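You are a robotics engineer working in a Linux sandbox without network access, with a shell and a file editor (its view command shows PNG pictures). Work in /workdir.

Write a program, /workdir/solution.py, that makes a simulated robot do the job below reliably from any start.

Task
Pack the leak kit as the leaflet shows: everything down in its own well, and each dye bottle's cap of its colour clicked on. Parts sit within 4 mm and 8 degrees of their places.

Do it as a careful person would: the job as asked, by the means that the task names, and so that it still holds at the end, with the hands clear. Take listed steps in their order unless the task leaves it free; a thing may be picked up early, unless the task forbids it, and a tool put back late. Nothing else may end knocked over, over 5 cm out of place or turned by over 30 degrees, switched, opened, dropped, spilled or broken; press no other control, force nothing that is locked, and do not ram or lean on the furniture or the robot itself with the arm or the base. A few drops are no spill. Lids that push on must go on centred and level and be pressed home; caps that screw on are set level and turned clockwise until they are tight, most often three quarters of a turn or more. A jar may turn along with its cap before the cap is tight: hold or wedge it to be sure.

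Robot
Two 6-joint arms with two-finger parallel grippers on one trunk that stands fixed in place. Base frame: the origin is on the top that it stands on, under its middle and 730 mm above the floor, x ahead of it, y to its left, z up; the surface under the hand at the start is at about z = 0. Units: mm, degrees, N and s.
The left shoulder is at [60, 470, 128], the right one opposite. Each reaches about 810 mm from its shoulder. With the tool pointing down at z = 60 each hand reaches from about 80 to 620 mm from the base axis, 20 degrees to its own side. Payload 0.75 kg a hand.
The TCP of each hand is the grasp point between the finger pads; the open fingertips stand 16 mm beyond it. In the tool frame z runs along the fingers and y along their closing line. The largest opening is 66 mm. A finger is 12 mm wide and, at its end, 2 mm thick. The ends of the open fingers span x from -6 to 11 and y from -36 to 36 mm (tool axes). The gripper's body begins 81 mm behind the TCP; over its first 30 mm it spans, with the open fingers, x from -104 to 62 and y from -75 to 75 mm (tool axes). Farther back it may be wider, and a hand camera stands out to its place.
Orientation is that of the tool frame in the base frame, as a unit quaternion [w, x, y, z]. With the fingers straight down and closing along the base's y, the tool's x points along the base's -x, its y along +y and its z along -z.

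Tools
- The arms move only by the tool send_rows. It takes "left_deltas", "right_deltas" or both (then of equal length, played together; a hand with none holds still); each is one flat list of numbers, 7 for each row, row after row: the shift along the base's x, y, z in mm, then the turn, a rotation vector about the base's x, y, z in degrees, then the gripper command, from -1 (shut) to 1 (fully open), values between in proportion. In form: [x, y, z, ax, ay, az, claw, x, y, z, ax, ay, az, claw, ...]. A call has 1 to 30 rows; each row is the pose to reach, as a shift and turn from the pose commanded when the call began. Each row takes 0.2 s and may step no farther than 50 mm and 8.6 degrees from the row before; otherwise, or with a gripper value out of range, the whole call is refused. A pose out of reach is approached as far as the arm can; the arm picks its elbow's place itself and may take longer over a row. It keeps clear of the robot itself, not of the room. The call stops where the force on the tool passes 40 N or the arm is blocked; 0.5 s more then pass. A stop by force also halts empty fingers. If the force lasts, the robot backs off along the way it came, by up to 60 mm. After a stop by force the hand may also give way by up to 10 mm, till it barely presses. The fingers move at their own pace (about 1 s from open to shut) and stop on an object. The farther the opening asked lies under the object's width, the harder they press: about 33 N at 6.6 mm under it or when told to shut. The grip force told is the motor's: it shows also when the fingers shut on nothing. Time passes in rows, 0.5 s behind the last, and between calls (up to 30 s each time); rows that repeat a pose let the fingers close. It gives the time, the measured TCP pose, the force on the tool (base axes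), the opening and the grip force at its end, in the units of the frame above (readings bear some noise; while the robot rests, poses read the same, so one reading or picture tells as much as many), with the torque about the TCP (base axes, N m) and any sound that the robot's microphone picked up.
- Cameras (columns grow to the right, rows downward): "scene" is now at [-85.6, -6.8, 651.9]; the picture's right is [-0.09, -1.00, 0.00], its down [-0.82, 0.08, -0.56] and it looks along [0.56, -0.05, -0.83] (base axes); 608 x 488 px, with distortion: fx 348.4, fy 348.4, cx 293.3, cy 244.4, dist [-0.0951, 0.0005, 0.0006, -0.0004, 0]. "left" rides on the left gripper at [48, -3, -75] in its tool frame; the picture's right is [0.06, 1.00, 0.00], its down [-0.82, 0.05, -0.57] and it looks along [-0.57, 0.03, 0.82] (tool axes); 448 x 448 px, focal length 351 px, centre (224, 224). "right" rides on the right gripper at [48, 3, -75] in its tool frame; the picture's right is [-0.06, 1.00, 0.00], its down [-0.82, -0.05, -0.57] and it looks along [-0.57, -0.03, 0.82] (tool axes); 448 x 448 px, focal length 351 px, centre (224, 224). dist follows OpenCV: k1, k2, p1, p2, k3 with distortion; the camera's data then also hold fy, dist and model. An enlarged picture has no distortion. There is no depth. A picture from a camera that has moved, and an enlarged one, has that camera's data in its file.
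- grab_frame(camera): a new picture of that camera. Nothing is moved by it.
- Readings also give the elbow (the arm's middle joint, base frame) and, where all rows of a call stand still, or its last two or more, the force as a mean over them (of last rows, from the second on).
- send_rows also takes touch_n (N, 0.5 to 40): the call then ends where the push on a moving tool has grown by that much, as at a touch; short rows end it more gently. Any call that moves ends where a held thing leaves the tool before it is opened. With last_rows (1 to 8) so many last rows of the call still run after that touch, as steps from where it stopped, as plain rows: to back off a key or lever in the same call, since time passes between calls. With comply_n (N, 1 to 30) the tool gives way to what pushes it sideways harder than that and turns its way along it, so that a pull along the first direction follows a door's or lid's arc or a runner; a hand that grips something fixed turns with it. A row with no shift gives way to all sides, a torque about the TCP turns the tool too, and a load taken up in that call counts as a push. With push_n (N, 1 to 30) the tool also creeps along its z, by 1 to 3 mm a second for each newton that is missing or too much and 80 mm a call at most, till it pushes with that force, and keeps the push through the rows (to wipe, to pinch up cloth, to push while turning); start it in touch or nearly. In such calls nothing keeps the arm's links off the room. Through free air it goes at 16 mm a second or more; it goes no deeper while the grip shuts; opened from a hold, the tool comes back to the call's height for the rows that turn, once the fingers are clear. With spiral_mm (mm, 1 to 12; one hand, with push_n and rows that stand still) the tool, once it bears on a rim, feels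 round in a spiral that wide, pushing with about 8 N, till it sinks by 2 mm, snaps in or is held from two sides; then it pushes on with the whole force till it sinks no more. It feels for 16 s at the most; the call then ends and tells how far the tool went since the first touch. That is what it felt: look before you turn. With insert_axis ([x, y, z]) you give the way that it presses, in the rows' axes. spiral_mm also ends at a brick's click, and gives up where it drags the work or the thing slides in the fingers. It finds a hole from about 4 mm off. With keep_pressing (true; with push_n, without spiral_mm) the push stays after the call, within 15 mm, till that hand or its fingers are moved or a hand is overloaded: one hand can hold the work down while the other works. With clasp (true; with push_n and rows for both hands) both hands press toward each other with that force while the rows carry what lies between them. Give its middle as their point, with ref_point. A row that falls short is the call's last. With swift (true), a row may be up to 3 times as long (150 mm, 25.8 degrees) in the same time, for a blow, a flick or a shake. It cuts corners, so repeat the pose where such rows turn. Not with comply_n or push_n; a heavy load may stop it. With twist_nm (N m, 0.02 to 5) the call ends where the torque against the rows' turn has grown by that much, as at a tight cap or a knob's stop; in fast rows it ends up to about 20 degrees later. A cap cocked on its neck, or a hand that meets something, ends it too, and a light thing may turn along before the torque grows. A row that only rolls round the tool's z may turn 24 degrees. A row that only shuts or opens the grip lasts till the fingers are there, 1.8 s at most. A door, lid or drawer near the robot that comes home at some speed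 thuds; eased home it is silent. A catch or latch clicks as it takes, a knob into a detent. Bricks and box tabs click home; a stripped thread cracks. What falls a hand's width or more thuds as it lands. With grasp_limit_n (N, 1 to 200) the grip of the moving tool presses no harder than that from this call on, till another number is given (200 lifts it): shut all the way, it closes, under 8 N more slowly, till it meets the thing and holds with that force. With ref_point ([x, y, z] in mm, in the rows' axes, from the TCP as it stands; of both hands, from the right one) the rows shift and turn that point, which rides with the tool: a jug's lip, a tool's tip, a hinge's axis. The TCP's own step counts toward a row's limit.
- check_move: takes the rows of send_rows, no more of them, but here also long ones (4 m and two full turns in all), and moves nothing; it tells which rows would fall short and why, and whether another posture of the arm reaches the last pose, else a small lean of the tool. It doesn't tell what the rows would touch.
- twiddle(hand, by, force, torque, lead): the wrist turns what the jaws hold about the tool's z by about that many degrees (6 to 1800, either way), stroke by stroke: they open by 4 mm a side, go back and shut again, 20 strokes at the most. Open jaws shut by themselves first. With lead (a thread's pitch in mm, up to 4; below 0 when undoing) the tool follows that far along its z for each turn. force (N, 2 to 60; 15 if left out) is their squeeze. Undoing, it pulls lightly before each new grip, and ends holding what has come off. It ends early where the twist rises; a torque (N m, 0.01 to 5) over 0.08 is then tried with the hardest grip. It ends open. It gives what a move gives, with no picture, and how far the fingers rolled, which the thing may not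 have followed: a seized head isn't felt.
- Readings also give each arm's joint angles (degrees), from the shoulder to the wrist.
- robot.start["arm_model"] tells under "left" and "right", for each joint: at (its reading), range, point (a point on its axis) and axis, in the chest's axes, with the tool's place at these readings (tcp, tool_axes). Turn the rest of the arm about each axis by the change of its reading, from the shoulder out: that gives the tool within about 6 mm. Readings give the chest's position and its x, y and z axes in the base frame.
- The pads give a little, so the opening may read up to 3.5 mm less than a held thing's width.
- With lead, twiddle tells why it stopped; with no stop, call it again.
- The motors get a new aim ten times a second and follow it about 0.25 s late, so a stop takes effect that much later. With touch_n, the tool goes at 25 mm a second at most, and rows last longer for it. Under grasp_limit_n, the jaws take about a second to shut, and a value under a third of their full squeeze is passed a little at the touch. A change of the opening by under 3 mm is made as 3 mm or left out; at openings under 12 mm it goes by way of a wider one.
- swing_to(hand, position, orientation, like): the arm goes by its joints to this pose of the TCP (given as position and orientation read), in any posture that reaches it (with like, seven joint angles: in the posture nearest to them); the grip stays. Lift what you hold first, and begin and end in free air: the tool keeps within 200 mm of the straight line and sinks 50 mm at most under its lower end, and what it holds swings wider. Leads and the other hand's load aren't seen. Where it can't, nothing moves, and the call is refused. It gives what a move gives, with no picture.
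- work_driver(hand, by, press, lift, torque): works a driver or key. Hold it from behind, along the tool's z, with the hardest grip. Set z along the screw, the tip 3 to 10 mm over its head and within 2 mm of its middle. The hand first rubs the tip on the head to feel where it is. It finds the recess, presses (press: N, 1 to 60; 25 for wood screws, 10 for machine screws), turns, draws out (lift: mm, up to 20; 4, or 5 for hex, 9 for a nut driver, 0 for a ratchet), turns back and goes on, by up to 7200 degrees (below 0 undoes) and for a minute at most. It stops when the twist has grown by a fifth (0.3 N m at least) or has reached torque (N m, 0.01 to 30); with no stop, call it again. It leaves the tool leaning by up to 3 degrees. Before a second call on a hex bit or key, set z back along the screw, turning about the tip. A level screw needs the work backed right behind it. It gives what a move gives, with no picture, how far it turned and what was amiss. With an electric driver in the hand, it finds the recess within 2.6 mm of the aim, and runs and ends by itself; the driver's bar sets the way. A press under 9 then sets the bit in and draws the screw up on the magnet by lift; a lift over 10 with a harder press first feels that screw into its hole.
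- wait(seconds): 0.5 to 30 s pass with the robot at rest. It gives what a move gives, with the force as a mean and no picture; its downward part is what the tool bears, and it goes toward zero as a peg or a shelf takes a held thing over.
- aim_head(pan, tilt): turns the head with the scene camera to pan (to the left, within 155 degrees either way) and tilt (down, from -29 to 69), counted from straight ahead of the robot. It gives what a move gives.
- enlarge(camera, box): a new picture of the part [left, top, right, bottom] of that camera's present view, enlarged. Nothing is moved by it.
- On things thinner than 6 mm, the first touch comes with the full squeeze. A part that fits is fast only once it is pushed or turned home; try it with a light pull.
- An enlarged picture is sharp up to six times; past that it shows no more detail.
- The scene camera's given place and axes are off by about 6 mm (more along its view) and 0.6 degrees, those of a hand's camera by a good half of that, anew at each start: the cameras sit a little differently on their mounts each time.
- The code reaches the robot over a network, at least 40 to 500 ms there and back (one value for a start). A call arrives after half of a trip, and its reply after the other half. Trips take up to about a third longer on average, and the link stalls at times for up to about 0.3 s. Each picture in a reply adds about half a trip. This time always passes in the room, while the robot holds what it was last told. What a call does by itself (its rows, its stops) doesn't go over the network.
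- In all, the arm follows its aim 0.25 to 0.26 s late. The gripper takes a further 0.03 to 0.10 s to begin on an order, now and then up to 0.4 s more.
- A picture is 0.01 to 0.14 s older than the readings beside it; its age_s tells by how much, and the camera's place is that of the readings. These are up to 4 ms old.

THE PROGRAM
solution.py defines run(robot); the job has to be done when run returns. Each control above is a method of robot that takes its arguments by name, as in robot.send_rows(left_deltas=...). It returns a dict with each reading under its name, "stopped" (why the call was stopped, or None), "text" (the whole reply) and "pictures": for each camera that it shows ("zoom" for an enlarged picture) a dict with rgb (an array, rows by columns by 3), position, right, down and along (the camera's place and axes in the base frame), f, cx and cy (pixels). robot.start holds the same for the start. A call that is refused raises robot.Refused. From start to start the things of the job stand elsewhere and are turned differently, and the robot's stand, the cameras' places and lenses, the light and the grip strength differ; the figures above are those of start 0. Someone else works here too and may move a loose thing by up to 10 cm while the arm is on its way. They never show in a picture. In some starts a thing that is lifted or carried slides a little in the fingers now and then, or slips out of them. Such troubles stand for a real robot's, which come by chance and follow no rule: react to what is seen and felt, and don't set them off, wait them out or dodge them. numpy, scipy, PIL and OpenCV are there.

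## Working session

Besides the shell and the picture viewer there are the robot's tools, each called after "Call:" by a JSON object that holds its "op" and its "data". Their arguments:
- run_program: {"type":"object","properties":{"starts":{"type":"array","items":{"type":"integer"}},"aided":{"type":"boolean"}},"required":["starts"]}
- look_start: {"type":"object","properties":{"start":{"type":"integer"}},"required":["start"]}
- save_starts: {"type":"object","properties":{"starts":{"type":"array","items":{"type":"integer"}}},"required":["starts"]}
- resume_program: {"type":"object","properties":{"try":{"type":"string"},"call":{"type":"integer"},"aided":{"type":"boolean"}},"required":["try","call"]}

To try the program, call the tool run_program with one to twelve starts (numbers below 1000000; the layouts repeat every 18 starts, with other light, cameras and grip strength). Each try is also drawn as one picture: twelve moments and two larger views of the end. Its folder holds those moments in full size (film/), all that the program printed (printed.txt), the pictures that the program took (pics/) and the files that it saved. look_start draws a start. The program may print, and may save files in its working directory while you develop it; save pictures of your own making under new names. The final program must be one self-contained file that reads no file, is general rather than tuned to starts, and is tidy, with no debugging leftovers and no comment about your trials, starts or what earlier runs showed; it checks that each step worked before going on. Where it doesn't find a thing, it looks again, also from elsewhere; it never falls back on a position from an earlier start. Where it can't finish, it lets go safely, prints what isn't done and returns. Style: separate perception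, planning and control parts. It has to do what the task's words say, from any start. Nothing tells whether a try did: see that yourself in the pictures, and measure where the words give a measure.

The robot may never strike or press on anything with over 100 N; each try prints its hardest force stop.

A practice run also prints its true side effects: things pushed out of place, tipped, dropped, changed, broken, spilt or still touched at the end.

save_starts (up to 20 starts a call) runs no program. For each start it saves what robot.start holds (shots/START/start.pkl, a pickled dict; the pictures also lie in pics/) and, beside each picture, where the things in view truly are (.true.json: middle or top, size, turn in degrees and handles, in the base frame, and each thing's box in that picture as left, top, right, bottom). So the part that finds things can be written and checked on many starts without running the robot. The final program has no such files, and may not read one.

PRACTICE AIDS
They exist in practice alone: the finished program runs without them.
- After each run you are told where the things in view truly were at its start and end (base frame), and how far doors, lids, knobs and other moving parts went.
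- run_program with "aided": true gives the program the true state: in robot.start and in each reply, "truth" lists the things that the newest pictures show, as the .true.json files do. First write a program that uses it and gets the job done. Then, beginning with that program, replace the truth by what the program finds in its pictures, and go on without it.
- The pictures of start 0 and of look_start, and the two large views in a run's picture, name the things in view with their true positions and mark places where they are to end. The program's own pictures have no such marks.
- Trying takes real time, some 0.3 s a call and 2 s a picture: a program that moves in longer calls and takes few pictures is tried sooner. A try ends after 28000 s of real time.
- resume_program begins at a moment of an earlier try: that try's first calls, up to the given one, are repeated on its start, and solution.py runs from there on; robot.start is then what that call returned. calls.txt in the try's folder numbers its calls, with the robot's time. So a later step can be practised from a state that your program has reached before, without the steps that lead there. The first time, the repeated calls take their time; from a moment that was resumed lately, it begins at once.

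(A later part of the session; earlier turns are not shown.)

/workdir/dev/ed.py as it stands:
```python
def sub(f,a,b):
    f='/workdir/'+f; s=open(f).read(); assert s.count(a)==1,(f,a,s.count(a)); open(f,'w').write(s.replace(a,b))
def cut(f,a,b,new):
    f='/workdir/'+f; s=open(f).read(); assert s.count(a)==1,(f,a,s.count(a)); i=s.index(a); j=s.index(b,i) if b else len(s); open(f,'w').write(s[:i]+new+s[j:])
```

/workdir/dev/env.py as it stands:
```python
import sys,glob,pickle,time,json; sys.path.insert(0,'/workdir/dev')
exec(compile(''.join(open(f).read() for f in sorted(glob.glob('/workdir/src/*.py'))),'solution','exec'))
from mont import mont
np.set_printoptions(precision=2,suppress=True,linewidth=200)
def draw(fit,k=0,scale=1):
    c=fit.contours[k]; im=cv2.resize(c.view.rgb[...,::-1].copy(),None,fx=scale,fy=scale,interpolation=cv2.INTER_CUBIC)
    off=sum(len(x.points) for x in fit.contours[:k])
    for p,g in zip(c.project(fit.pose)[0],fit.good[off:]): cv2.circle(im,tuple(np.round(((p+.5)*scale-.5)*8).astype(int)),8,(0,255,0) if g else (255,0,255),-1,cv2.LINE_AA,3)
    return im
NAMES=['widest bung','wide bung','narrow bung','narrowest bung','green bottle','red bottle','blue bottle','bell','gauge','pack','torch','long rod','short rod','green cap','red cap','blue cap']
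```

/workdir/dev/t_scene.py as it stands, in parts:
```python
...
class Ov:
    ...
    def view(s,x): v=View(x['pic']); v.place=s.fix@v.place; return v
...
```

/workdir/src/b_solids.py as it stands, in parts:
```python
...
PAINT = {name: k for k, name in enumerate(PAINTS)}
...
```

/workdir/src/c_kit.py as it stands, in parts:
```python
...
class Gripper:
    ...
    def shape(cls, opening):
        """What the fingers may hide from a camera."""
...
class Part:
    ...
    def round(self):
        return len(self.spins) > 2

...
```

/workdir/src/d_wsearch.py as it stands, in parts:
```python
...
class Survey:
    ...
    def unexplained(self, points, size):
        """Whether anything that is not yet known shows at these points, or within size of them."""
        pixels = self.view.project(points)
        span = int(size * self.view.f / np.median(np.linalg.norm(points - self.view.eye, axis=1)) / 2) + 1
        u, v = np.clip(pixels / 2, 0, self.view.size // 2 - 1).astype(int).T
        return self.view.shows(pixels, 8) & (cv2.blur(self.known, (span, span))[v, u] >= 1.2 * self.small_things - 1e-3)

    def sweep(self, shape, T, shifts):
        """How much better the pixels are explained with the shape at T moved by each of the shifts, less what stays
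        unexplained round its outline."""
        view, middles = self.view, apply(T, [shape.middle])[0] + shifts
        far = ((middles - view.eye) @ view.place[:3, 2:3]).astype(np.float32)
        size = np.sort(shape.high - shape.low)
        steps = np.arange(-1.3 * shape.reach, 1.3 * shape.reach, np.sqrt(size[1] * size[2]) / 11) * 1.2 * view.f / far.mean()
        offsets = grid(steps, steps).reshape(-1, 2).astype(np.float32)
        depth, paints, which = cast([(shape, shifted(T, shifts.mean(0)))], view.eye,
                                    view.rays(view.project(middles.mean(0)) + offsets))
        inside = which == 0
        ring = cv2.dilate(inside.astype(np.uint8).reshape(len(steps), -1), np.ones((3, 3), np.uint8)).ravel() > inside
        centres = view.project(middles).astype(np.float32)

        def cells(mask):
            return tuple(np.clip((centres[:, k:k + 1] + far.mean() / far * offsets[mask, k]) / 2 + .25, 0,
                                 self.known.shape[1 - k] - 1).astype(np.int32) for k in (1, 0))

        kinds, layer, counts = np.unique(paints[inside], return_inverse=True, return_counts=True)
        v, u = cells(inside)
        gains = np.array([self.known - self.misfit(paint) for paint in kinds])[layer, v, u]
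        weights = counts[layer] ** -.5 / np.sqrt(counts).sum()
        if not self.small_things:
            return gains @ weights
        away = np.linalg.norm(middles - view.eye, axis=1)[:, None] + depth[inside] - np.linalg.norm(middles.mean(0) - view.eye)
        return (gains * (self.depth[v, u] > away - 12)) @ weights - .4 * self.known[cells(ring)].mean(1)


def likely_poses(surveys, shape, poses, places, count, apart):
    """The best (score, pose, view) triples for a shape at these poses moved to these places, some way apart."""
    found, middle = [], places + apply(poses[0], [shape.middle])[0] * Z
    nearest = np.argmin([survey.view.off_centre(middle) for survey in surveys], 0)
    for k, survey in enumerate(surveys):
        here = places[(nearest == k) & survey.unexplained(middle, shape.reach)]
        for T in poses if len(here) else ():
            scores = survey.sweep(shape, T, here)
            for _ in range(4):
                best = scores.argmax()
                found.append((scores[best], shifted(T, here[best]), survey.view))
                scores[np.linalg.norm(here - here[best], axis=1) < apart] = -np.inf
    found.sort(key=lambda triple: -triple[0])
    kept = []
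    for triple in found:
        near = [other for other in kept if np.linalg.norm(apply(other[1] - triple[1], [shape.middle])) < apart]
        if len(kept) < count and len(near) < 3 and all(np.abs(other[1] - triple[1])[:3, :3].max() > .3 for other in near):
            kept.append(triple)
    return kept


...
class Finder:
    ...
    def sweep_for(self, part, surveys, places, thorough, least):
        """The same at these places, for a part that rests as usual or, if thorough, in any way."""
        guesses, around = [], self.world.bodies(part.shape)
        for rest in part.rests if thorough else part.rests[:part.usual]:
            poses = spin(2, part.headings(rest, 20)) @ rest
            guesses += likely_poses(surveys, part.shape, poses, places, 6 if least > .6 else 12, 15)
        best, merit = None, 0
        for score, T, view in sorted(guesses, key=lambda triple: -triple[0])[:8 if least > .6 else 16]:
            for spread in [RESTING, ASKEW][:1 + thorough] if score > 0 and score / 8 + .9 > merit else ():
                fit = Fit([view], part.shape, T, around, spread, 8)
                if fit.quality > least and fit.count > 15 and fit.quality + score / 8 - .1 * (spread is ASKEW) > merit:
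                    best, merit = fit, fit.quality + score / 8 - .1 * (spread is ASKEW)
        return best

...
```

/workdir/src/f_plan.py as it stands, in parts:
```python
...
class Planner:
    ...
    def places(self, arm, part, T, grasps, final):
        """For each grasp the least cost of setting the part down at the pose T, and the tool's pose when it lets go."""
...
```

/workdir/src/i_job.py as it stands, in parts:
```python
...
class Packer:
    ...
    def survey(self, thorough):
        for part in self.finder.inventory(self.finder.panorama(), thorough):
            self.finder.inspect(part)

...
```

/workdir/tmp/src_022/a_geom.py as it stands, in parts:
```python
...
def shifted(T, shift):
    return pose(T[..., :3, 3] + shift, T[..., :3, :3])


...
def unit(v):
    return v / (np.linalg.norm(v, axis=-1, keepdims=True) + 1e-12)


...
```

```bash
cd /workdir && cat src/c_kit.py
```

```text
# ======================================================================================
# The kit: the gripper, the case with its wells, the parts and the ways to hold them
# ======================================================================================

class Gripper:
    """The gripper's build, in the tool frame."""

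    FULL_OPENING = 66.
    TIP = np.array([2.5, 0, 15.5])
    SECTIONS = np.array([  # a finger at a level z: from x to x, and its inner and outer face beyond half the opening
        [15.5, -3, 8.5, 0, 2], [9, -5, 10.3, .6, 5], [1, -8, 12.3, 1.3, 9], [-9, -12, 15, 2.2, 13.5],
        [-20, -16, 18, 3.2, 18.5], [-32, -20, 22, 4.3, 24], [-46, -26, 28, 5.5, 29], [-62, -23, 25, 6, 30]])
    BALLS = np.array(  # rail, cameras, motor and wrist as (x, y, z, radius with a margin)
        [[x, y, z, 8] for x in (-18, 20) for y in np.linspace(-72, 72, 7) for z in (-81, -97)]
        + [[52, 0, -84, 18], [-12, 0, -118, 32], [0, 0, -160, 44], [0, 0, -200, 48]]
        + [[x, y, z, 20] for x, z in ((-76, -122), (-100, -113)) for y in (-9, 9)], float)

    @classmethod
    def fingers(cls, opening):
        """Points on the fingers' edges, for one opening or an array of them."""
        z, x0, x1, inner, outer = cls.SECTIONS.T
        one = np.vstack([np.c_[x, y, z] for x in (x0, x1) for y in (inner, outer)] + [np.c_[(x0 + x1) / 2, outer, z]])
        one = one + np.multiply.outer(np.asarray(opening) / 2, Y)[..., None, :]
        return np.concatenate([one, one * (1, -1, 1)], -2)

    @classmethod
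    def shape(cls, opening):
        """What the fingers may hide from a camera."""
        def ring(section, side):
            z, x0, x1, inner, outer = section + [.7, -1.2, 1.2, -.4, 1.5]
            return [(x, side * (opening / 2 + y), z) for x, y in ((x0, inner), (x1, inner), (x1, outer), (x0, outer))]
        levels = cls.SECTIONS[[0, 5, 6, 7]]
        return Shape([Prism(ring(a, side), ring(b, side), 'finger', spacing=30)
                      for side in (1, -1) for a, b in zip(levels, levels[1:])])


FOAM_TOP, MAT_TOP = 42., 12.
MAT_SPAN = np.array([[-128., -420], [232, 420]])
WELLS = {
    'widest bung': Well(-61.5, -117, 27, 16), 'wide bung': Well(-61.5, -51, 22, 16), 'narrow bung': Well(-61.5, 5, 18, 16),
    'narrowest bung': Well(-61.5, 53, 14.5, 16), 'bell': Well(-61.5, 115, 24, 14),
    'green bottle': Well(3.5, -125, 15, 20, 'green'), 'red bottle': Well(3.5, -75, 15, 20, 'red'),
    'blue bottle': Well(3.5, -25, 15, 20, 'blue'), 'gauge': Well(3.5, 33, 27, 13), 'stem': Well(3.5, 65.4, (8.4, 20), 13),
    'pack': Well(3.5, 123, (22, 15), 15.6), 'torch': Well(63.5, -85, (13.1, 53.6), 10.7),
    'long rod': Well(50.5, 70, (8.1, 67.3), 5.7), 'short rod': Well(80.5, 70, (8.1, 45.3), 5.7)}
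CRADLE_X, CRADLE_TOP, CRADLES = 172, 7, {'torch': (-140, 39, 12), 'long rod': (15, 49.5, 7), 'short rod': (170, 33, 7)}
FOAM = Foam((98.3, 155), list(WELLS.values()), (17.05, 21.25))


def case_shape():
    """The case, from the middle of its foam's top."""
    (a, b), wall, heights = FOAM.half, 3.9, (MAT_TOP - FOAM_TOP, 3.9)
    sides = [((a, a + wall), (-b - wall, b + wall)), ((-a, a), (b, b + wall))]
    return Shape([FOAM] + [block(xs, ys, heights, 'orange', spin(2, turn), 6) for xs, ys in sides for turn in (0, 180)])


def fixture_shapes():
    """The mat, the table, the stops round the case and the cradles of the rods and the torch, in the case's frame."""
    floor, mat = pose(-FOAM_TOP * Z), pose((MAT_TOP - FOAM_TOP) * Z)
    stops = [((102.5, 112), (126, 156)), ((102.5, 112), (-156, -126)), ((-15, 15), (159, 169))]
    shapes = [Shape([block(*MAT_SPAN.T, (0, MAT_TOP), 'mat', floor, 8)]),
              Shape([block((-900, MAT_SPAN[1, 0]), (-900, 900), (-30, 0), 'table', floor, 200)]),
              Shape([block(xs, ys, (0, 9), 'stop', mat @ spin(2, turn)) for xs, ys in stops for turn in (0, 180)])]
    for y, span, r in CRADLES.values():
        pieces = [((-r - 4.5, r + 4.5), (0, CRADLE_TOP))] + [((x, x + 4), (CRADLE_TOP, r + 10)) for x in (r + .5, -r - 4.5)]
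        shapes.append(Shape([block(xs, (-4, 4), zs, 'wood', mat @ pose([CRADLE_X, y + end, 0]))
                             for xs, zs in pieces for end in (-span, span)]))
    return shapes


def leaflet_shape():
    """The leaflet on its stand, from the middle of the stand's underside; it faces along x."""
    board = block((-4, 0), (-210, 210), (0, 300), 'white', pose([96, 0, 5]) @ spin(1, -30), 8)
    struts = [Prism(*[[(-84, y + d, 4), (90, y + d, 4), (-29, y + d, 213)] for d in (-2, 2)], 'card', spacing=8)
              for y in (-126, 126)]
    return Shape([block((-96.5, 96.5), (-210, 210), (0, 4), 'card', spacing=8), board] + struts)


class Grasps:
    """Ways to hold a part: the tool's poses in the part's frame, the widths between the closed fingers, their costs,
    and how the part turns in the tool frame as the pads close; till then it takes up its breadth between them."""

    def __init__(self, poses, widths, costs, skews=np.eye(4)):
        self.poses, self.widths, self.costs, self.skews = poses, widths, costs, np.broadcast_to(skews, poses.shape)
        self.breadths = (widths + 11 * np.hypot(self.skews[..., 0, 1], self.skews[..., 2, 1])) / self.skews[..., 1, 1]
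        self.openings, self.releases = (np.minimum(self.breadths + spare, Gripper.FULL_OPENING) for spare in (11, 8))

    def __getitem__(self, index):
        return Grasps(self.poses[index], self.widths[index], self.costs[index], self.skews[index])


def pinch(spot, width, azimuths, pitches, bites, cost=0., frame=np.eye(3)):
    """Grasps that close on a spot of a part: along the y axis of a frame turned by each azimuth round its z, the
    tool coming down that z and then pitched round the closing line; bite is how far the tips pass the spot."""
    azimuth, pitch, bite = (a.ravel() for a in np.meshgrid(azimuths, pitches, bites))
    poses = pose(spot, frame @ about(2, azimuth) @ about(1, pitch) @ DOWN) @ pose(np.outer(bite, Z) - Gripper.TIP)
    return poses, np.full(len(bite), float(width)), cost + .5 * (max(bites) - bite)


class Part:
    """A loose part, built round the z axis of its frame.

    rests: its poses on a level ground, so many of the first ones usual; steady: those that it may be set down in;
    spins: the turns that change nothing about it; seat: its pose when packed, in the frame of the case or (a cap) of
    its bottle; depth: how far it goes in there; play: how far off it still goes in; drop: how far above its seat it
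    may be let go; push: the usual force for a tight fit; squeeze: the grip's force; homes: where it is kept; drab:
    whether its colours are common ones; capped: for a cap, the shape of its bottle with it on; bias: how far beside
    its seat to aim, as learnt where it caught; last: where it was, if it has been lost and not looked at closely since.
    """

    def __init__(self, name, solids, rests, spins, pinches, seat, depth, play, squeeze, drop=0, push=0, usual=1,
                 homes=(), drab=False, winged=False):
        self.name, self.shape, self.spins, self.pose, self.last = name, Shape(solids), spins, None, None
        self.seat, self.depth, self.play, self.squeeze, self.drop, self.push = seat, depth, play, squeeze, drop, push
        self.winged, self.bottle, self.capped, self.clicked, self.bias = winged, None, None, False, np.zeros(3)
        rims = np.vstack([solid.creases[0] for solid in solids])
        self.skin = rims[np.unique(np.round(rims / 7), axis=0, return_index=True)[1]]
        self.middle = self.shape.middle * Z
        self.rests = [pose(turn=turn) @ pose(-self.middle) for turn in rests]
        self.rests = [shifted(rest, -apply(rest, rims)[:, 2].min() * Z) for rest in self.rests]
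        self.steady, self.usual, self.homes, self.drab, self.packed = {0}, usual, homes, drab, False
        grasps = Grasps(*(np.concatenate(column) for column in zip(*pinches)))
        self.grasps = grasps[self.fits(grasps)]

    def distance(self, points):
        return self.shape.distance(points.reshape(-1, 3), 1).reshape(points.shape[:-1])

    def fits(self, grasps):
        """Whether the fingers, closed to these grasps, touch the part with nothing but their pads."""
        return self.distance(apply(grasps.poses, Gripper.fingers(grasps.breadths + 1))).min(1) > 0

    def varied_grasps(self, which, changes):
        """Some of the grasps, each changed by five numbers: a turn round the part's axis, a shift along the tool's x
        and z, and a skew round these two."""
        grasps, (turn, x, z, roll, yaw), tip = self.grasps[which], changes.T, Gripper.TIP - 4 * Z
        skews = pose(tip, rot(np.c_[roll, 0 * x, yaw])) @ pose(-tip)
        poses = spin(2, turn if self.round else 180 * np.round(turn / 180) * (len(self.spins) - 1)) @ grasps.poses
        return Grasps(poses @ pose(np.c_[x, 0 * x, z]) @ skews, grasps.widths, (roll ** 2 + yaw ** 2) / 14 ** 2, skews)

    def cover(self, grasps):
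        """How far inside their edges the pads bear on the part, once they have closed on it."""
        x, z = grid(np.arange(-2, 9, 1.5), np.arange(14.5, 5, -1.5)).reshape(-1, 2).T
        pads = np.c_[x, 0 * x, z] + np.multiply.outer(np.outer((1, -1), grasps.widths / 2 - 1), Y)[:, :, None]
        bearing = (self.distance(apply(grasps.poses @ inverse(grasps.skews), pads)) < -.88).all(0)
        return (bearing * np.minimum(Gripper.TIP[2] - z, 6.3 - np.abs(x - Gripper.TIP[0]))).max(1)

    def squashed(self, hold, share):
        """The shape when the fingers press it to a share of its width; hold is its pose in the tool frame."""
        warp = inverse(hold) @ np.diag([1, share, 1, 1]) @ hold
        return Shape([Squashed(solid, warp) for solid in self.shape.solids])

    @property
    def round(self):
        return len(self.spins) > 2

    def headings(self, rest, step):
        """The turns about the vertical that make a difference to the part when it rests so."""
        upright = abs(rest[2, 2]) > .99
        return np.arange(0, 360 / len(self.spins) - 1 if upright else 360, step)

    def centre(self):
        return apply(self.pose, [self.middle])[0]

    def present_rest(self):
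        return int(np.argmax([((rest @ self.spins)[:, 2, :3] @ self.pose[2, :3]).max() for rest in self.rests]))

    def nearest(self, T, like):
        """Of the poses that come to the same as T, the one nearest to another pose."""
        if self.round:
            return pose(T[:3, 3], swing(like[:3, 2], T[:3, 2]) @ like[:3, :3])
        return max(T @ self.spins, key=lambda same: np.trace(same[:3, :3].T @ like[:3, :3]))


UPRIGHT, LYING = np.eye(3), about(1, 90)
ROUND, HALF_TURN, NO_TURN = (spin(2, np.arange(0, 360, step)) for step in (15, 180, 360))
HALF_CIRCLE, CIRCLE = np.arange(0, 180, 15), np.arange(0, 360, 15)


def pitches(most, step=10):
    return np.arange(-most, most + 1, step)


def seat_in(name, turn=np.eye(3), offset=(0, 0, 0)):
    well = WELLS[name]
    depth = well.depth + 2.1  # the cut goes on a little into the yellow layer
    return pose(np.r_[well.centre, -depth] + offset, turn), depth


def bung(name, radius, wing, squeeze=30):
    plate = radius - 1.5
    solids = lathe([(plate - 4, 0, ''), (plate - 4, 2.4, 'rubber'), (plate, 2.4, ''), (plate, 5.7, 'yellow'),
                    (radius, 7.7, 'rubber'), (radius, 22, 'rubber'), (plate, 24, 'rubber'), (plate, 27.3, 'yellow'),
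                    (8.5, 27.3, ''), (8.5, 41, 'yellow'), (4.95, 41, ''), (4.95, 50, 'steel')])
    solids.append(Pebble((wing, 4, 7.3), 2.5, 'yellow', pose(40.9 * Z)))
    pinches = [pinch(37 * Z, 17, [0], pitches(130), [6]),
               pinch(18 * Z, 2 * radius, HALF_CIRCLE, pitches(120, 15), [4], 2.5)]
    rests = [UPRIGHT] + [LYING @ about(2, roll) for roll in (0, 45, 90, 135)]
    return Part(name, solids, rests, HALF_TURN, pinches, *seat_in(name, about(2, 90)), 2.3, squeeze, push=20, winged=True)


def bell():
    solids = lathe([(20, 0, ''), (23, 4.5, 'grey'), (23, 19.6, 'grey'), (8.9, 34.5, 'grey'), (7.9, 34.5, ''), (7.9, 52.3, 'brass')])
    pinches = [pinch(44 * Z, 15.8, [0], pitches(130), [7]), pinch(16 * Z, 46, [0], pitches(120), [4], 4)]
    return Part('bell', solids, [UPRIGHT, LYING, about(1, 122)], ROUND, pinches, *seat_in('bell'), 2.3, 25, drop=10, drab=True)


def gauge():
    marks = [(-135, -3, 18, .5, 22)] + [(-135 - 54 * k, 17.5, 21.5, .38, 21.4) for k in range(1, 6)]
    solids = lathe([(22, 0, ''), (22, 4, 'zinc'), (24.7, 4, ''), (24.7, 20, 'zinc')])
    solids += [Cup(25.75, 20, 25.2, 'zinc', 23.15, 21.3, 'dial'), block((20, 38), (-6.55, 6.55), (3.7, 16.8), 'brass'),
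               Cone(6.1, 38, 6.1, 49.5, 'brass', pose(10.3 * Z, LYING))]
    solids += [block((r0, r1), (-half, half), (21.3, top), 'rubber', spin(2, turn), 1.5) for turn, r0, r1, half, top in marks]
    pinches = [pinch(19.5 * Z, 51.2, np.r_[pitches(45, 15), 180 + pitches(45, 15)], pitches(120), [5.5])]
    rests = [UPRIGHT, about(0, 90), about(0, -90), about(1, -90), about(0, 180)]
    return Part('gauge', solids, rests, NO_TURN, pinches, *seat_in('gauge', about(2, 90)), 1.5, 30, drop=10, drab=True)


def pack():
    pinches = [pinch(27 * Z, 28, [90], pitches(130), [9]), pinch(27 * Z, 42, [0], pitches(130), [9], .5)]
    solids = [Pebble((14.08, 21.14, 18.1), 2.1, 'carton', pose(18 * Z))]
    return Part('pack', solids, [UPRIGHT, LYING, about(0, 90)], HALF_TURN, pinches, *seat_in('pack', about(2, 90)), 1, 7, drop=10, drab=True)


def stick(name, profile, squeeze):
    """A rod or the torch."""
    radius, half = max(p[0] for p in profile), profile[-1][1]
    pinches = [pinch(off * Z, 2 * radius, [0], np.r_[90 + pitches(70), -90 + pitches(70)], [4, 7], abs(off) / 8)
               for off in half * np.array([-.4, -.2, 0, .2, .4])]
    along, cradle = about(0, -90), (CRADLE_X, CRADLES[name][0], MAT_TOP - FOAM_TOP + CRADLE_TOP + radius)
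    return Part(name, lathe(profile), [LYING], ROUND, pinches, *seat_in(name, along, radius * Z), 1.2, squeeze, drop=15,
                homes=[pose(cradle, along)])


def rod(name, half):
    ends = [-half, -.715 * half - 5.85, -.715 * half + 5.85, .715 * half - 5.85, .715 * half + 5.85, half]
    return stick(name, [(7.05, z, 'steel' if k % 2 else 'brass') for k, z in enumerate(ends)], 30)


def bottle(colour):
    solids = lathe([(12.7, 0, ''), (14.2, 1.6, colour), (14.2, 26, colour), (14.2, 46.3, 'white'), (14.2, 51, colour),
                    (8.3, 57.4, colour), (4.95, 57.4, ''), (4.95, 70.5, 'white'), (2.6, 72.3, 'white')])
    pinches = [pinch(40 * Z, 28.2, [0], pitches(140), [9])]
    return Part(colour + ' bottle', solids, [UPRIGHT, LYING], ROUND, pinches, *seat_in(colour + ' bottle'), 1.8, 15, drop=10, usual=2)


def cap(colour, its_bottle):
    def solids(place):
        return lathe([(9.7, 2, ''), (9.7, 21.5, colour), (7.2, 24, colour)], place) + [
            Cup(9.7, -2, 0, colour, 6, -1.9, colour + ' bore', place @ spin(0, 180))]
    pinches = [pinch(13 * Z, 19.4, [0], pitches(170), [4, 6.5]), pinch(12 * Z, 24, [0], [0], [4, 6.5], 2, about(0, 90)),
               pinch(12 * Z, 24, [0], [0], [4, 6.5], 2, about(0, -90))]
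    part = Part(colour + ' cap', solids(np.eye(4)), [LYING, UPRIGHT, about(0, 180)], ROUND, pinches, pose(56.1 * Z), 16, 1.8, 30, push=9)
    part.bottle, part.capped, part.steady = its_bottle, Shape(its_bottle.shape.solids + solids(part.seat)), {0, 1}
    return part


def kit():
    """The parts, in the order of the leaflet's steps."""
    bottles = {colour: bottle(colour) for colour in ('blue', 'red', 'green')}
    torch = stick('torch', [(10.7, -52, ''), (11.95, -50.7, 'purple'), (11.95, 50.7, 'purple'), (10.7, 52, 'purple')], 25)
    return [bung('widest bung', 26, 18.75, 18), bung('wide bung', 21, 18.75), bung('narrow bung', 17, 18.75),
            bung('narrowest bung', 13.5, 15.3), pack(), gauge(), bell(), rod('long rod', 66), rod('short rod', 44), torch,
            *bottles.values(), *(cap(colour, its_bottle) for colour, its_bottle in bottles.items())]


class World:
    """Where everything is believed to be."""

    def __init__(self):
        self.parts = kit()
        self.case_shape, self.fixtures, self.leaflet_shape = case_shape(), fixture_shapes(), leaflet_shape()
        self.case = self.leaflet = None

    def bodies(self, *left_out):
        """The shapes with their poses."""
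        fixed = [(shape, self.case) for shape in [self.case_shape] + self.fixtures] + [(self.leaflet_shape, self.leaflet)]
        return [(shape, T) for shape, T in fixed + [(part.shape, part.pose) for part in self.parts]
                if T is not None and not any(shape is other for other in left_out)]

    def level(self, xy):
        """The height of the foam, the mat or the table at these places."""
        local = (np.asarray(xy) - self.case[:2, 3]) @ self.case[:2, :2]
        on_mat = ((local > MAT_SPAN[0]) & (local < MAT_SPAN[1])).all(-1)
        return np.where((np.abs(local) < FOAM.half + 4).all(-1), FOAM_TOP, MAT_TOP * on_mat)

    def seat(self, part):
        return (part.bottle.pose if part.bottle else self.case) @ part.seat

    def offset(self, part):
        """The shift of a part's middle from its seat, and its turn."""
        return difference(part.pose @ pose(part.middle), part.nearest(self.seat(part), part.pose) @ pose(part.middle))

    def near_seat(self, part, sideways, height, angle):
        """Whether a part is within so much of its seat; its ends may be 2 mm higher than its middle."""
        if part.pose is None or part.bottle and part.bottle.pose is None:
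            return False
        offset = self.offset(part)
        ends = apply(part.pose - part.nearest(self.seat(part), part.pose), part.skin)[:, 2].max()
        return np.linalg.norm(offset[:2]) < sideways and max(offset[2], ends - 2) < height and np.linalg.norm(offset[3:]) < angle

    def settle(self, part):
        """Notes whether a part is packed. A cap that is clicked on is from then on one with its bottle."""
        part.last, part.packed = None, part.clicked if part.bottle else self.near_seat(part, 3, 2.5, 6)
        if part.packed and part.bottle:
            part.bottle.shape = part.capped
            self.parts.remove(part)

    def lodged(self, part):
        """Whether a tight part is so far in that it had better be pressed on than pulled out."""
        return part.push > 0 and self.near_seat(part, 5, part.depth - 6, 25)

    def note_lean(self, part):
        """A part that has caught on the rim of its well leans away from there: it is to be aimed that way."""
        lean = np.cross(self.offset(part)[3:], Z)
        part.bias = .6 * (part.bias + part.play * unit(lean) * (np.linalg.norm(lean) > 2 and not part.push))

    def lose(self, part):
        part.last, part.pose, part.packed = part.pose, None, False

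    def missing(self):
        return [part for part in self.parts if part.pose is None]

    def ground(self, everywhere):
        """A fine grid of the places where a part may be: round the case, or also in it and far off."""
        local = grid(range(-330 if everywhere else -230, 234, 4), range(-560, 561, 4)).reshape(-1, 2)
        places = apply(self.case, np.insert(local[everywhere | (np.abs(local) > FOAM.half + 10).any(1)], 2, 0, 1))
        places[:, 2] = self.level(places[:, :2])
        return places[(np.abs(apply(inverse(self.leaflet), places)[:, :2]) > self.leaflet_shape.high[:2] + 3).any(1)]
```

```bash
cd /workdir && ls -d runs/023* runs/024* runs/022* && (timeout 550 python3 dev/t_survey.py $(ls runs | grep -E '^024') > tmp/s024.txt 2>&1 & timeout 550 python3 dev/t_survey.py $(ls runs | grep -E '^023') > tmp/s023.txt 2>&1; wait; cat tmp/s024.txt tmp/s023.txt)
```

```text
runs/022_start0
runs/022_start10
runs/022_start13
runs/022_start2
runs/022_start4
runs/022_start7
runs/023_start11
runs/023_start13
runs/023_start14
runs/023_start16
runs/023_start17
runs/023_start3
runs/023_start4
runs/023_start5
runs/023_start7
runs/023_start9
runs/024_start19
runs/024_start21
runs/024_start24
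runs/024_start26
runs/024_start29
runs/024_start30
runs/024_start32
runs/024_start33
runs/024_start34
runs/024_start54
024_start19 green bottle NONE 9s
024_start21  9s
024_start24 green bottle NONE 10s
024_start26  9s
024_start29  10s
024_start30  9s
024_start32  9s
024_start33  9s
024_start34  8s
024_start54 bell 17 7s
023_start11  9s
023_start13  9s
023_start14  9s
023_start16 green cap 8 9s
023_start17  8s
023_start3  9s
023_start4  7s
023_start5  9s
023_start7  10s
023_start9  8s
```

```bash
cd /workdir && cat dev/ed.py && cat > dev/e1.py <<'EOF'
from ed import *
f='src/d_wsearch.py'
sub(f,"""        return (gains * (self.depth[v, u] > away - 12)) @ weights - .4 * self.known[cells(ring)].mean(1)
""","""        stray = (self.known * np.where(self.paint == PAINT['unknown'], .12, .4))[cells(ring)].mean(1)
        return (gains * (self.depth[v, u] > away - 12)) @ weights - stray
""")
cut(f,"    for k, survey in enumerate(surveys):\n        here =","    found.sort(","""    for k, survey in enumerate(surveys):
        open_places = places[(nearest == k) & survey.unexplained(middle, shape.reach)]
        bearings = unit(open_places - survey.view.eye)[:, :2] * 3.5 * survey.small_things
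        patches = np.unique(np.round(bearings), axis=0, return_inverse=True)[1].ravel()
        for here, T in itertools.product([open_places[patches == patch] for patch in np.unique(patches)], poses):
            scores = survey.sweep(shape, T, here)
            for _ in range(3):
                best = scores.argmax()
                found.append((scores[best], shifted(T, here[best]), survey.view))
                scores[np.linalg.norm(here - here[best], axis=1) < apart] = -np.inf
""")
EOF
head -20 src/a_geom.py; cat src/d_vision.py | sed -n 1,110p
```

```text
def sub(f,a,b):
    f='/workdir/'+f; s=open(f).read(); assert s.count(a)==1,(f,a,s.count(a)); open(f,'w').write(s.replace(a,b))
def cut(f,a,b,new):
    f='/workdir/'+f; s=open(f).read(); assert s.count(a)==1,(f,a,s.count(a)); i=s.index(a); j=s.index(b,i) if b else len(s); open(f,'w').write(s[:i]+new+s[j:])
from contextlib import suppress

import cv2
import numpy as np
from scipy.sparse.csgraph import dijkstra
from scipy.spatial.transform import Rotation

# ======================================================================================
# Geometry: poses are 4 x 4 matrices, lengths mm, angles degrees
# ======================================================================================

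X, Y, Z = np.eye(3)
DOWN = np.diag([-1., 1, -1])


def rot(vector):
    return Rotation.from_rotvec(np.radians(np.asarray(vector, float))).as_matrix()


def about(axis, degrees):


# ======================================================================================
# Perception: pictures, and fitting shapes to their edges
# ======================================================================================

def tones(rgb):
    """Colours as (red against green, yellow against blue, brightness), all blind to the light's strength."""
    log = np.log(np.asarray(rgb, np.float32) + 20)
    return log @ np.array([[.9, .45, .2], [-.9, .45, .2], [0, -.9, .2]], np.float32)


PAINT_TONES = tones(list(PAINTS.values()))
PALE, SHINY, DULL = (np.isin(list(PAINTS), names) for names in (
    ['white', 'card', 'carton', 'unknown'], ['steel', 'grey', 'zinc'], ['foam', 'wall']))


class View:
    """A picture without distortion, and the pose of its camera (x right, y down, z along the view)."""

    def __init__(self, picture, place=None):
        self.rgb, self.f = picture['rgb'], picture['f']
        self.centre = np.array([picture['cx'], picture['cy']]) - .5
        self.size = np.array(self.rgb.shape[1::-1])
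        if place is None:
            axes = np.array([picture[k] for k in ('right', 'down', 'along')]).T
            place = pose(picture['position'], Rotation.from_matrix(axes).as_matrix())
        self.place, self.robot_parts = place, []
        self.smooth = cv2.GaussianBlur(self.rgb.astype(np.float32), (0, 0), .7)
        self.tones = np.dstack([tones(self.smooth), np.clip((self.smooth[..., 1] - 215) / 25, 0, 1)])  # the last is glare

    @property
    def eye(self):
        return self.place[:3, 3]

    def screen(self, bodies):
        """Notes the parts of the robot that may be in the camera's way."""
        self.robot_parts = [(shape, inverse(self.place) @ T) for shape, T in bodies]
        return self

    def screens(self):
        return [(shape, self.place @ T) for shape, T in self.robot_parts]

    def project(self, points):
        local = (np.asarray(points, float) - self.eye) @ self.place[:3, :3]
        return local[..., :2] / np.maximum(local[..., 2:], 1e-3) * self.f + self.centre

    def rays(self, pixels):
        flat = (np.asarray(pixels, float) - self.centre) / self.f
        return unit(np.concatenate([flat, np.ones_like(flat[..., :1])], -1)) @ self.place[:3, :3].T

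    def off_centre(self, points):
        return np.abs(self.project(points) / self.size - .5).max(-1)

    def shows(self, pixels, margin=3):
        return ((pixels > margin) & (pixels < self.size - 1 - margin)).all(-1)


def sample(image, pixels):
    pixels = pixels.astype(np.float32)
    return cv2.remap(image, pixels[..., 0], pixels[..., 1], cv2.INTER_LINEAR, borderMode=cv2.BORDER_REPLICATE)


class Contour:
    """The edges of a shape that should show in a view, each with the change of tone expected across it."""

    def __init__(self, view, shape, T, around, most=700):
        self.view = view
        points, ways = shape.edges((view.eye - T[:3, 3]) @ T[:3, :3])
        keep = np.flatnonzero(view.shows(view.project(apply(T, points))))
        keep = keep[::len(keep) // (2 * most) + 1]
        self.points, self.ways = points[keep], ways[keep]
        pixels, normals, scale = self.project(T)
        step = normals * np.maximum(.45 * scale, 1.1)[:, None]
        depth, paint, which = (a.reshape(2, -1) for a in cast(
            [(shape, T)] + around, view.eye, view.rays(np.vstack([pixels - step, pixels + step]))))
        beyond = depth - np.linalg.norm(apply(T, self.points) - view.eye, axis=1)
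        slack = 4 + 5 * np.maximum(.45, 1.1 / scale)
        seen = ((np.abs(beyond) < slack) & (which == 0)).any(0) & ((beyond > -slack) | (which == 0)).all(0)
        change = PAINT_TONES[paint[1]] - PAINT_TONES[paint[0]]
        seen &= (paint != PAINT['finger']).all(0)
        faint = (paint == PAINT['yellow']).all(0) & (np.ptp(np.minimum(beyond, 99), axis=0) > 6)
        faint |= (paint == PAINT['steel']).any(0) & DULL[paint].any(0)
        alike = (np.linalg.norm(change[:, :2], axis=1) < .35) & (paint[0] != paint[1])
        fickle = faint | alike & (SHINY[paint].any(0) | PALE[paint].any(0) & (np.abs(change[:, 2]) < .33))
        seen &= fickle | (np.linalg.norm(change, axis=1) > .12)
        self.points, self.ways, self.change = self.points[seen], self.ways[seen], change[seen]
        self.fickle, self.faint = fickle[seen], faint[seen]

    def project(self, T):
        """Where the edge points fall, the edges' normals there, and pixels per mm."""
        world = apply(T, self.points)
        pixels = self.view.project(world)
        along = unit(self.view.project(world + .1 * self.ways @ T[:3, :3].T) - pixels)
        return pixels, along[:, ::-1] * (1, -1), self.view.f / np.linalg.norm(world - self.view.eye, axis=1)

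    def strength(self, pixels, normals, offsets):
        """How well the picture's change of tone matches the expected one, at these offsets across each edge."""
        line = pixels[:, None] + normals[:, None] * offsets[:, None]
        along, across = 1.2 * normals[:, None, ::-1] * (1, -1), 1.2 * normals[:, None]
        sides = [sum(sample(self.view.tones, line + k * along + side * across) for k in (-1, 1)) / 2 for side in (1, -1)]
        change, glare = (sides[0] - sides[1])[..., :3], np.maximum(*sides)[..., 3]
        expected = np.linalg.norm(self.change, axis=1)[:, None]
        match, size = np.maximum((change * self.change[:, None]).sum(-1) / (expected + 1e-6), 0), np.linalg.norm(change, axis=-1)
        foreseen = match ** 3 / (size ** 2 + 1e-6) / (.15 + .3 * expected)
        return np.where(self.fickle[:, None], size / .2, np.maximum(foreseen, glare * np.minimum(size / .2, .5)))

    def excused(self, T):
        """Which edges may well not show: the faint ones, and those with glare on both sides."""
        pixels, normals, _ = self.project(T)
```

```bash
cd /workdir && cat > dev/e1.py <<'EOF'
from ed import *
f='src/d_wsearch.py'
sub(f,"""        return (gains * (self.depth[v, u] > away - 12)) @ weights - .4 * self.known[cells(ring)].mean(1)
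""","""        stray = (self.known * np.where(self.paint == PAINT['unknown'], .12, .4))[cells(ring)].mean(1)
        return (gains * (self.depth[v, u] > away - 12)) @ weights - stray
""")
cut(f,"    for k, survey in enumerate(surveys):\n        here =","    found.sort(","""    for k, survey in enumerate(surveys):
        here = places[(nearest == k) & survey.unexplained(middle, shape.reach)]
        bearings = np.round(unit(here - survey.view.eye) @ (3.5 * survey.view.place[:3, :2]) * survey.small_things) @ (1, 100)
        for patch in [here[bearings == bearing] for bearing in np.unique(bearings)]:
            for T in poses:
                scores = survey.sweep(shape, T, patch)
                for _ in range(4):
                    best = scores.argmax()
                    found.append((scores[best], shifted(T, patch[best]), survey.view))
                    scores[np.linalg.norm(patch - patch[best], axis=1) < apart] = -np.inf
""")
sub(f,"""    for triple in found:
""","""    for triple in found[:400]:
""")
sub(f,"if score > 0 and score / 8 + .9 > merit else ():","if score > -1.5 and score / 8 + .9 > merit else ():")
sub(f,"if fit.quality > least and fit.count > 15 and fit.quality + score","if fit.quality > (least if score > 0 else .78) and fit.count > 15 and fit.quality + score")
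EOF
cd dev && python3 e1.py && cd .. && (timeout 550 python3 dev/t_survey.py $(ls runs | grep -E '^024') > tmp/s024.txt 2>&1 & timeout 550 python3 dev/t_survey.py $(ls runs | grep -E '^023') > tmp/s023.txt 2>&1; wait; cat tmp/s024.txt tmp/s023.txt)
```

```text
024_start19  11s
024_start21  11s
024_start24  11s
024_start26  11s
024_start29  11s
024_start30  11s
024_start32  10s
024_start33  12s
024_start34 green cap 8 11s
024_start54 bell 17 11s
023_start11  10s
023_start13  11s
023_start14  13s
023_start16 green cap 10 13s
023_start17  10s
023_start3  10s
023_start4  10s
023_start5  12s
023_start7  13s
023_start9  10s
```

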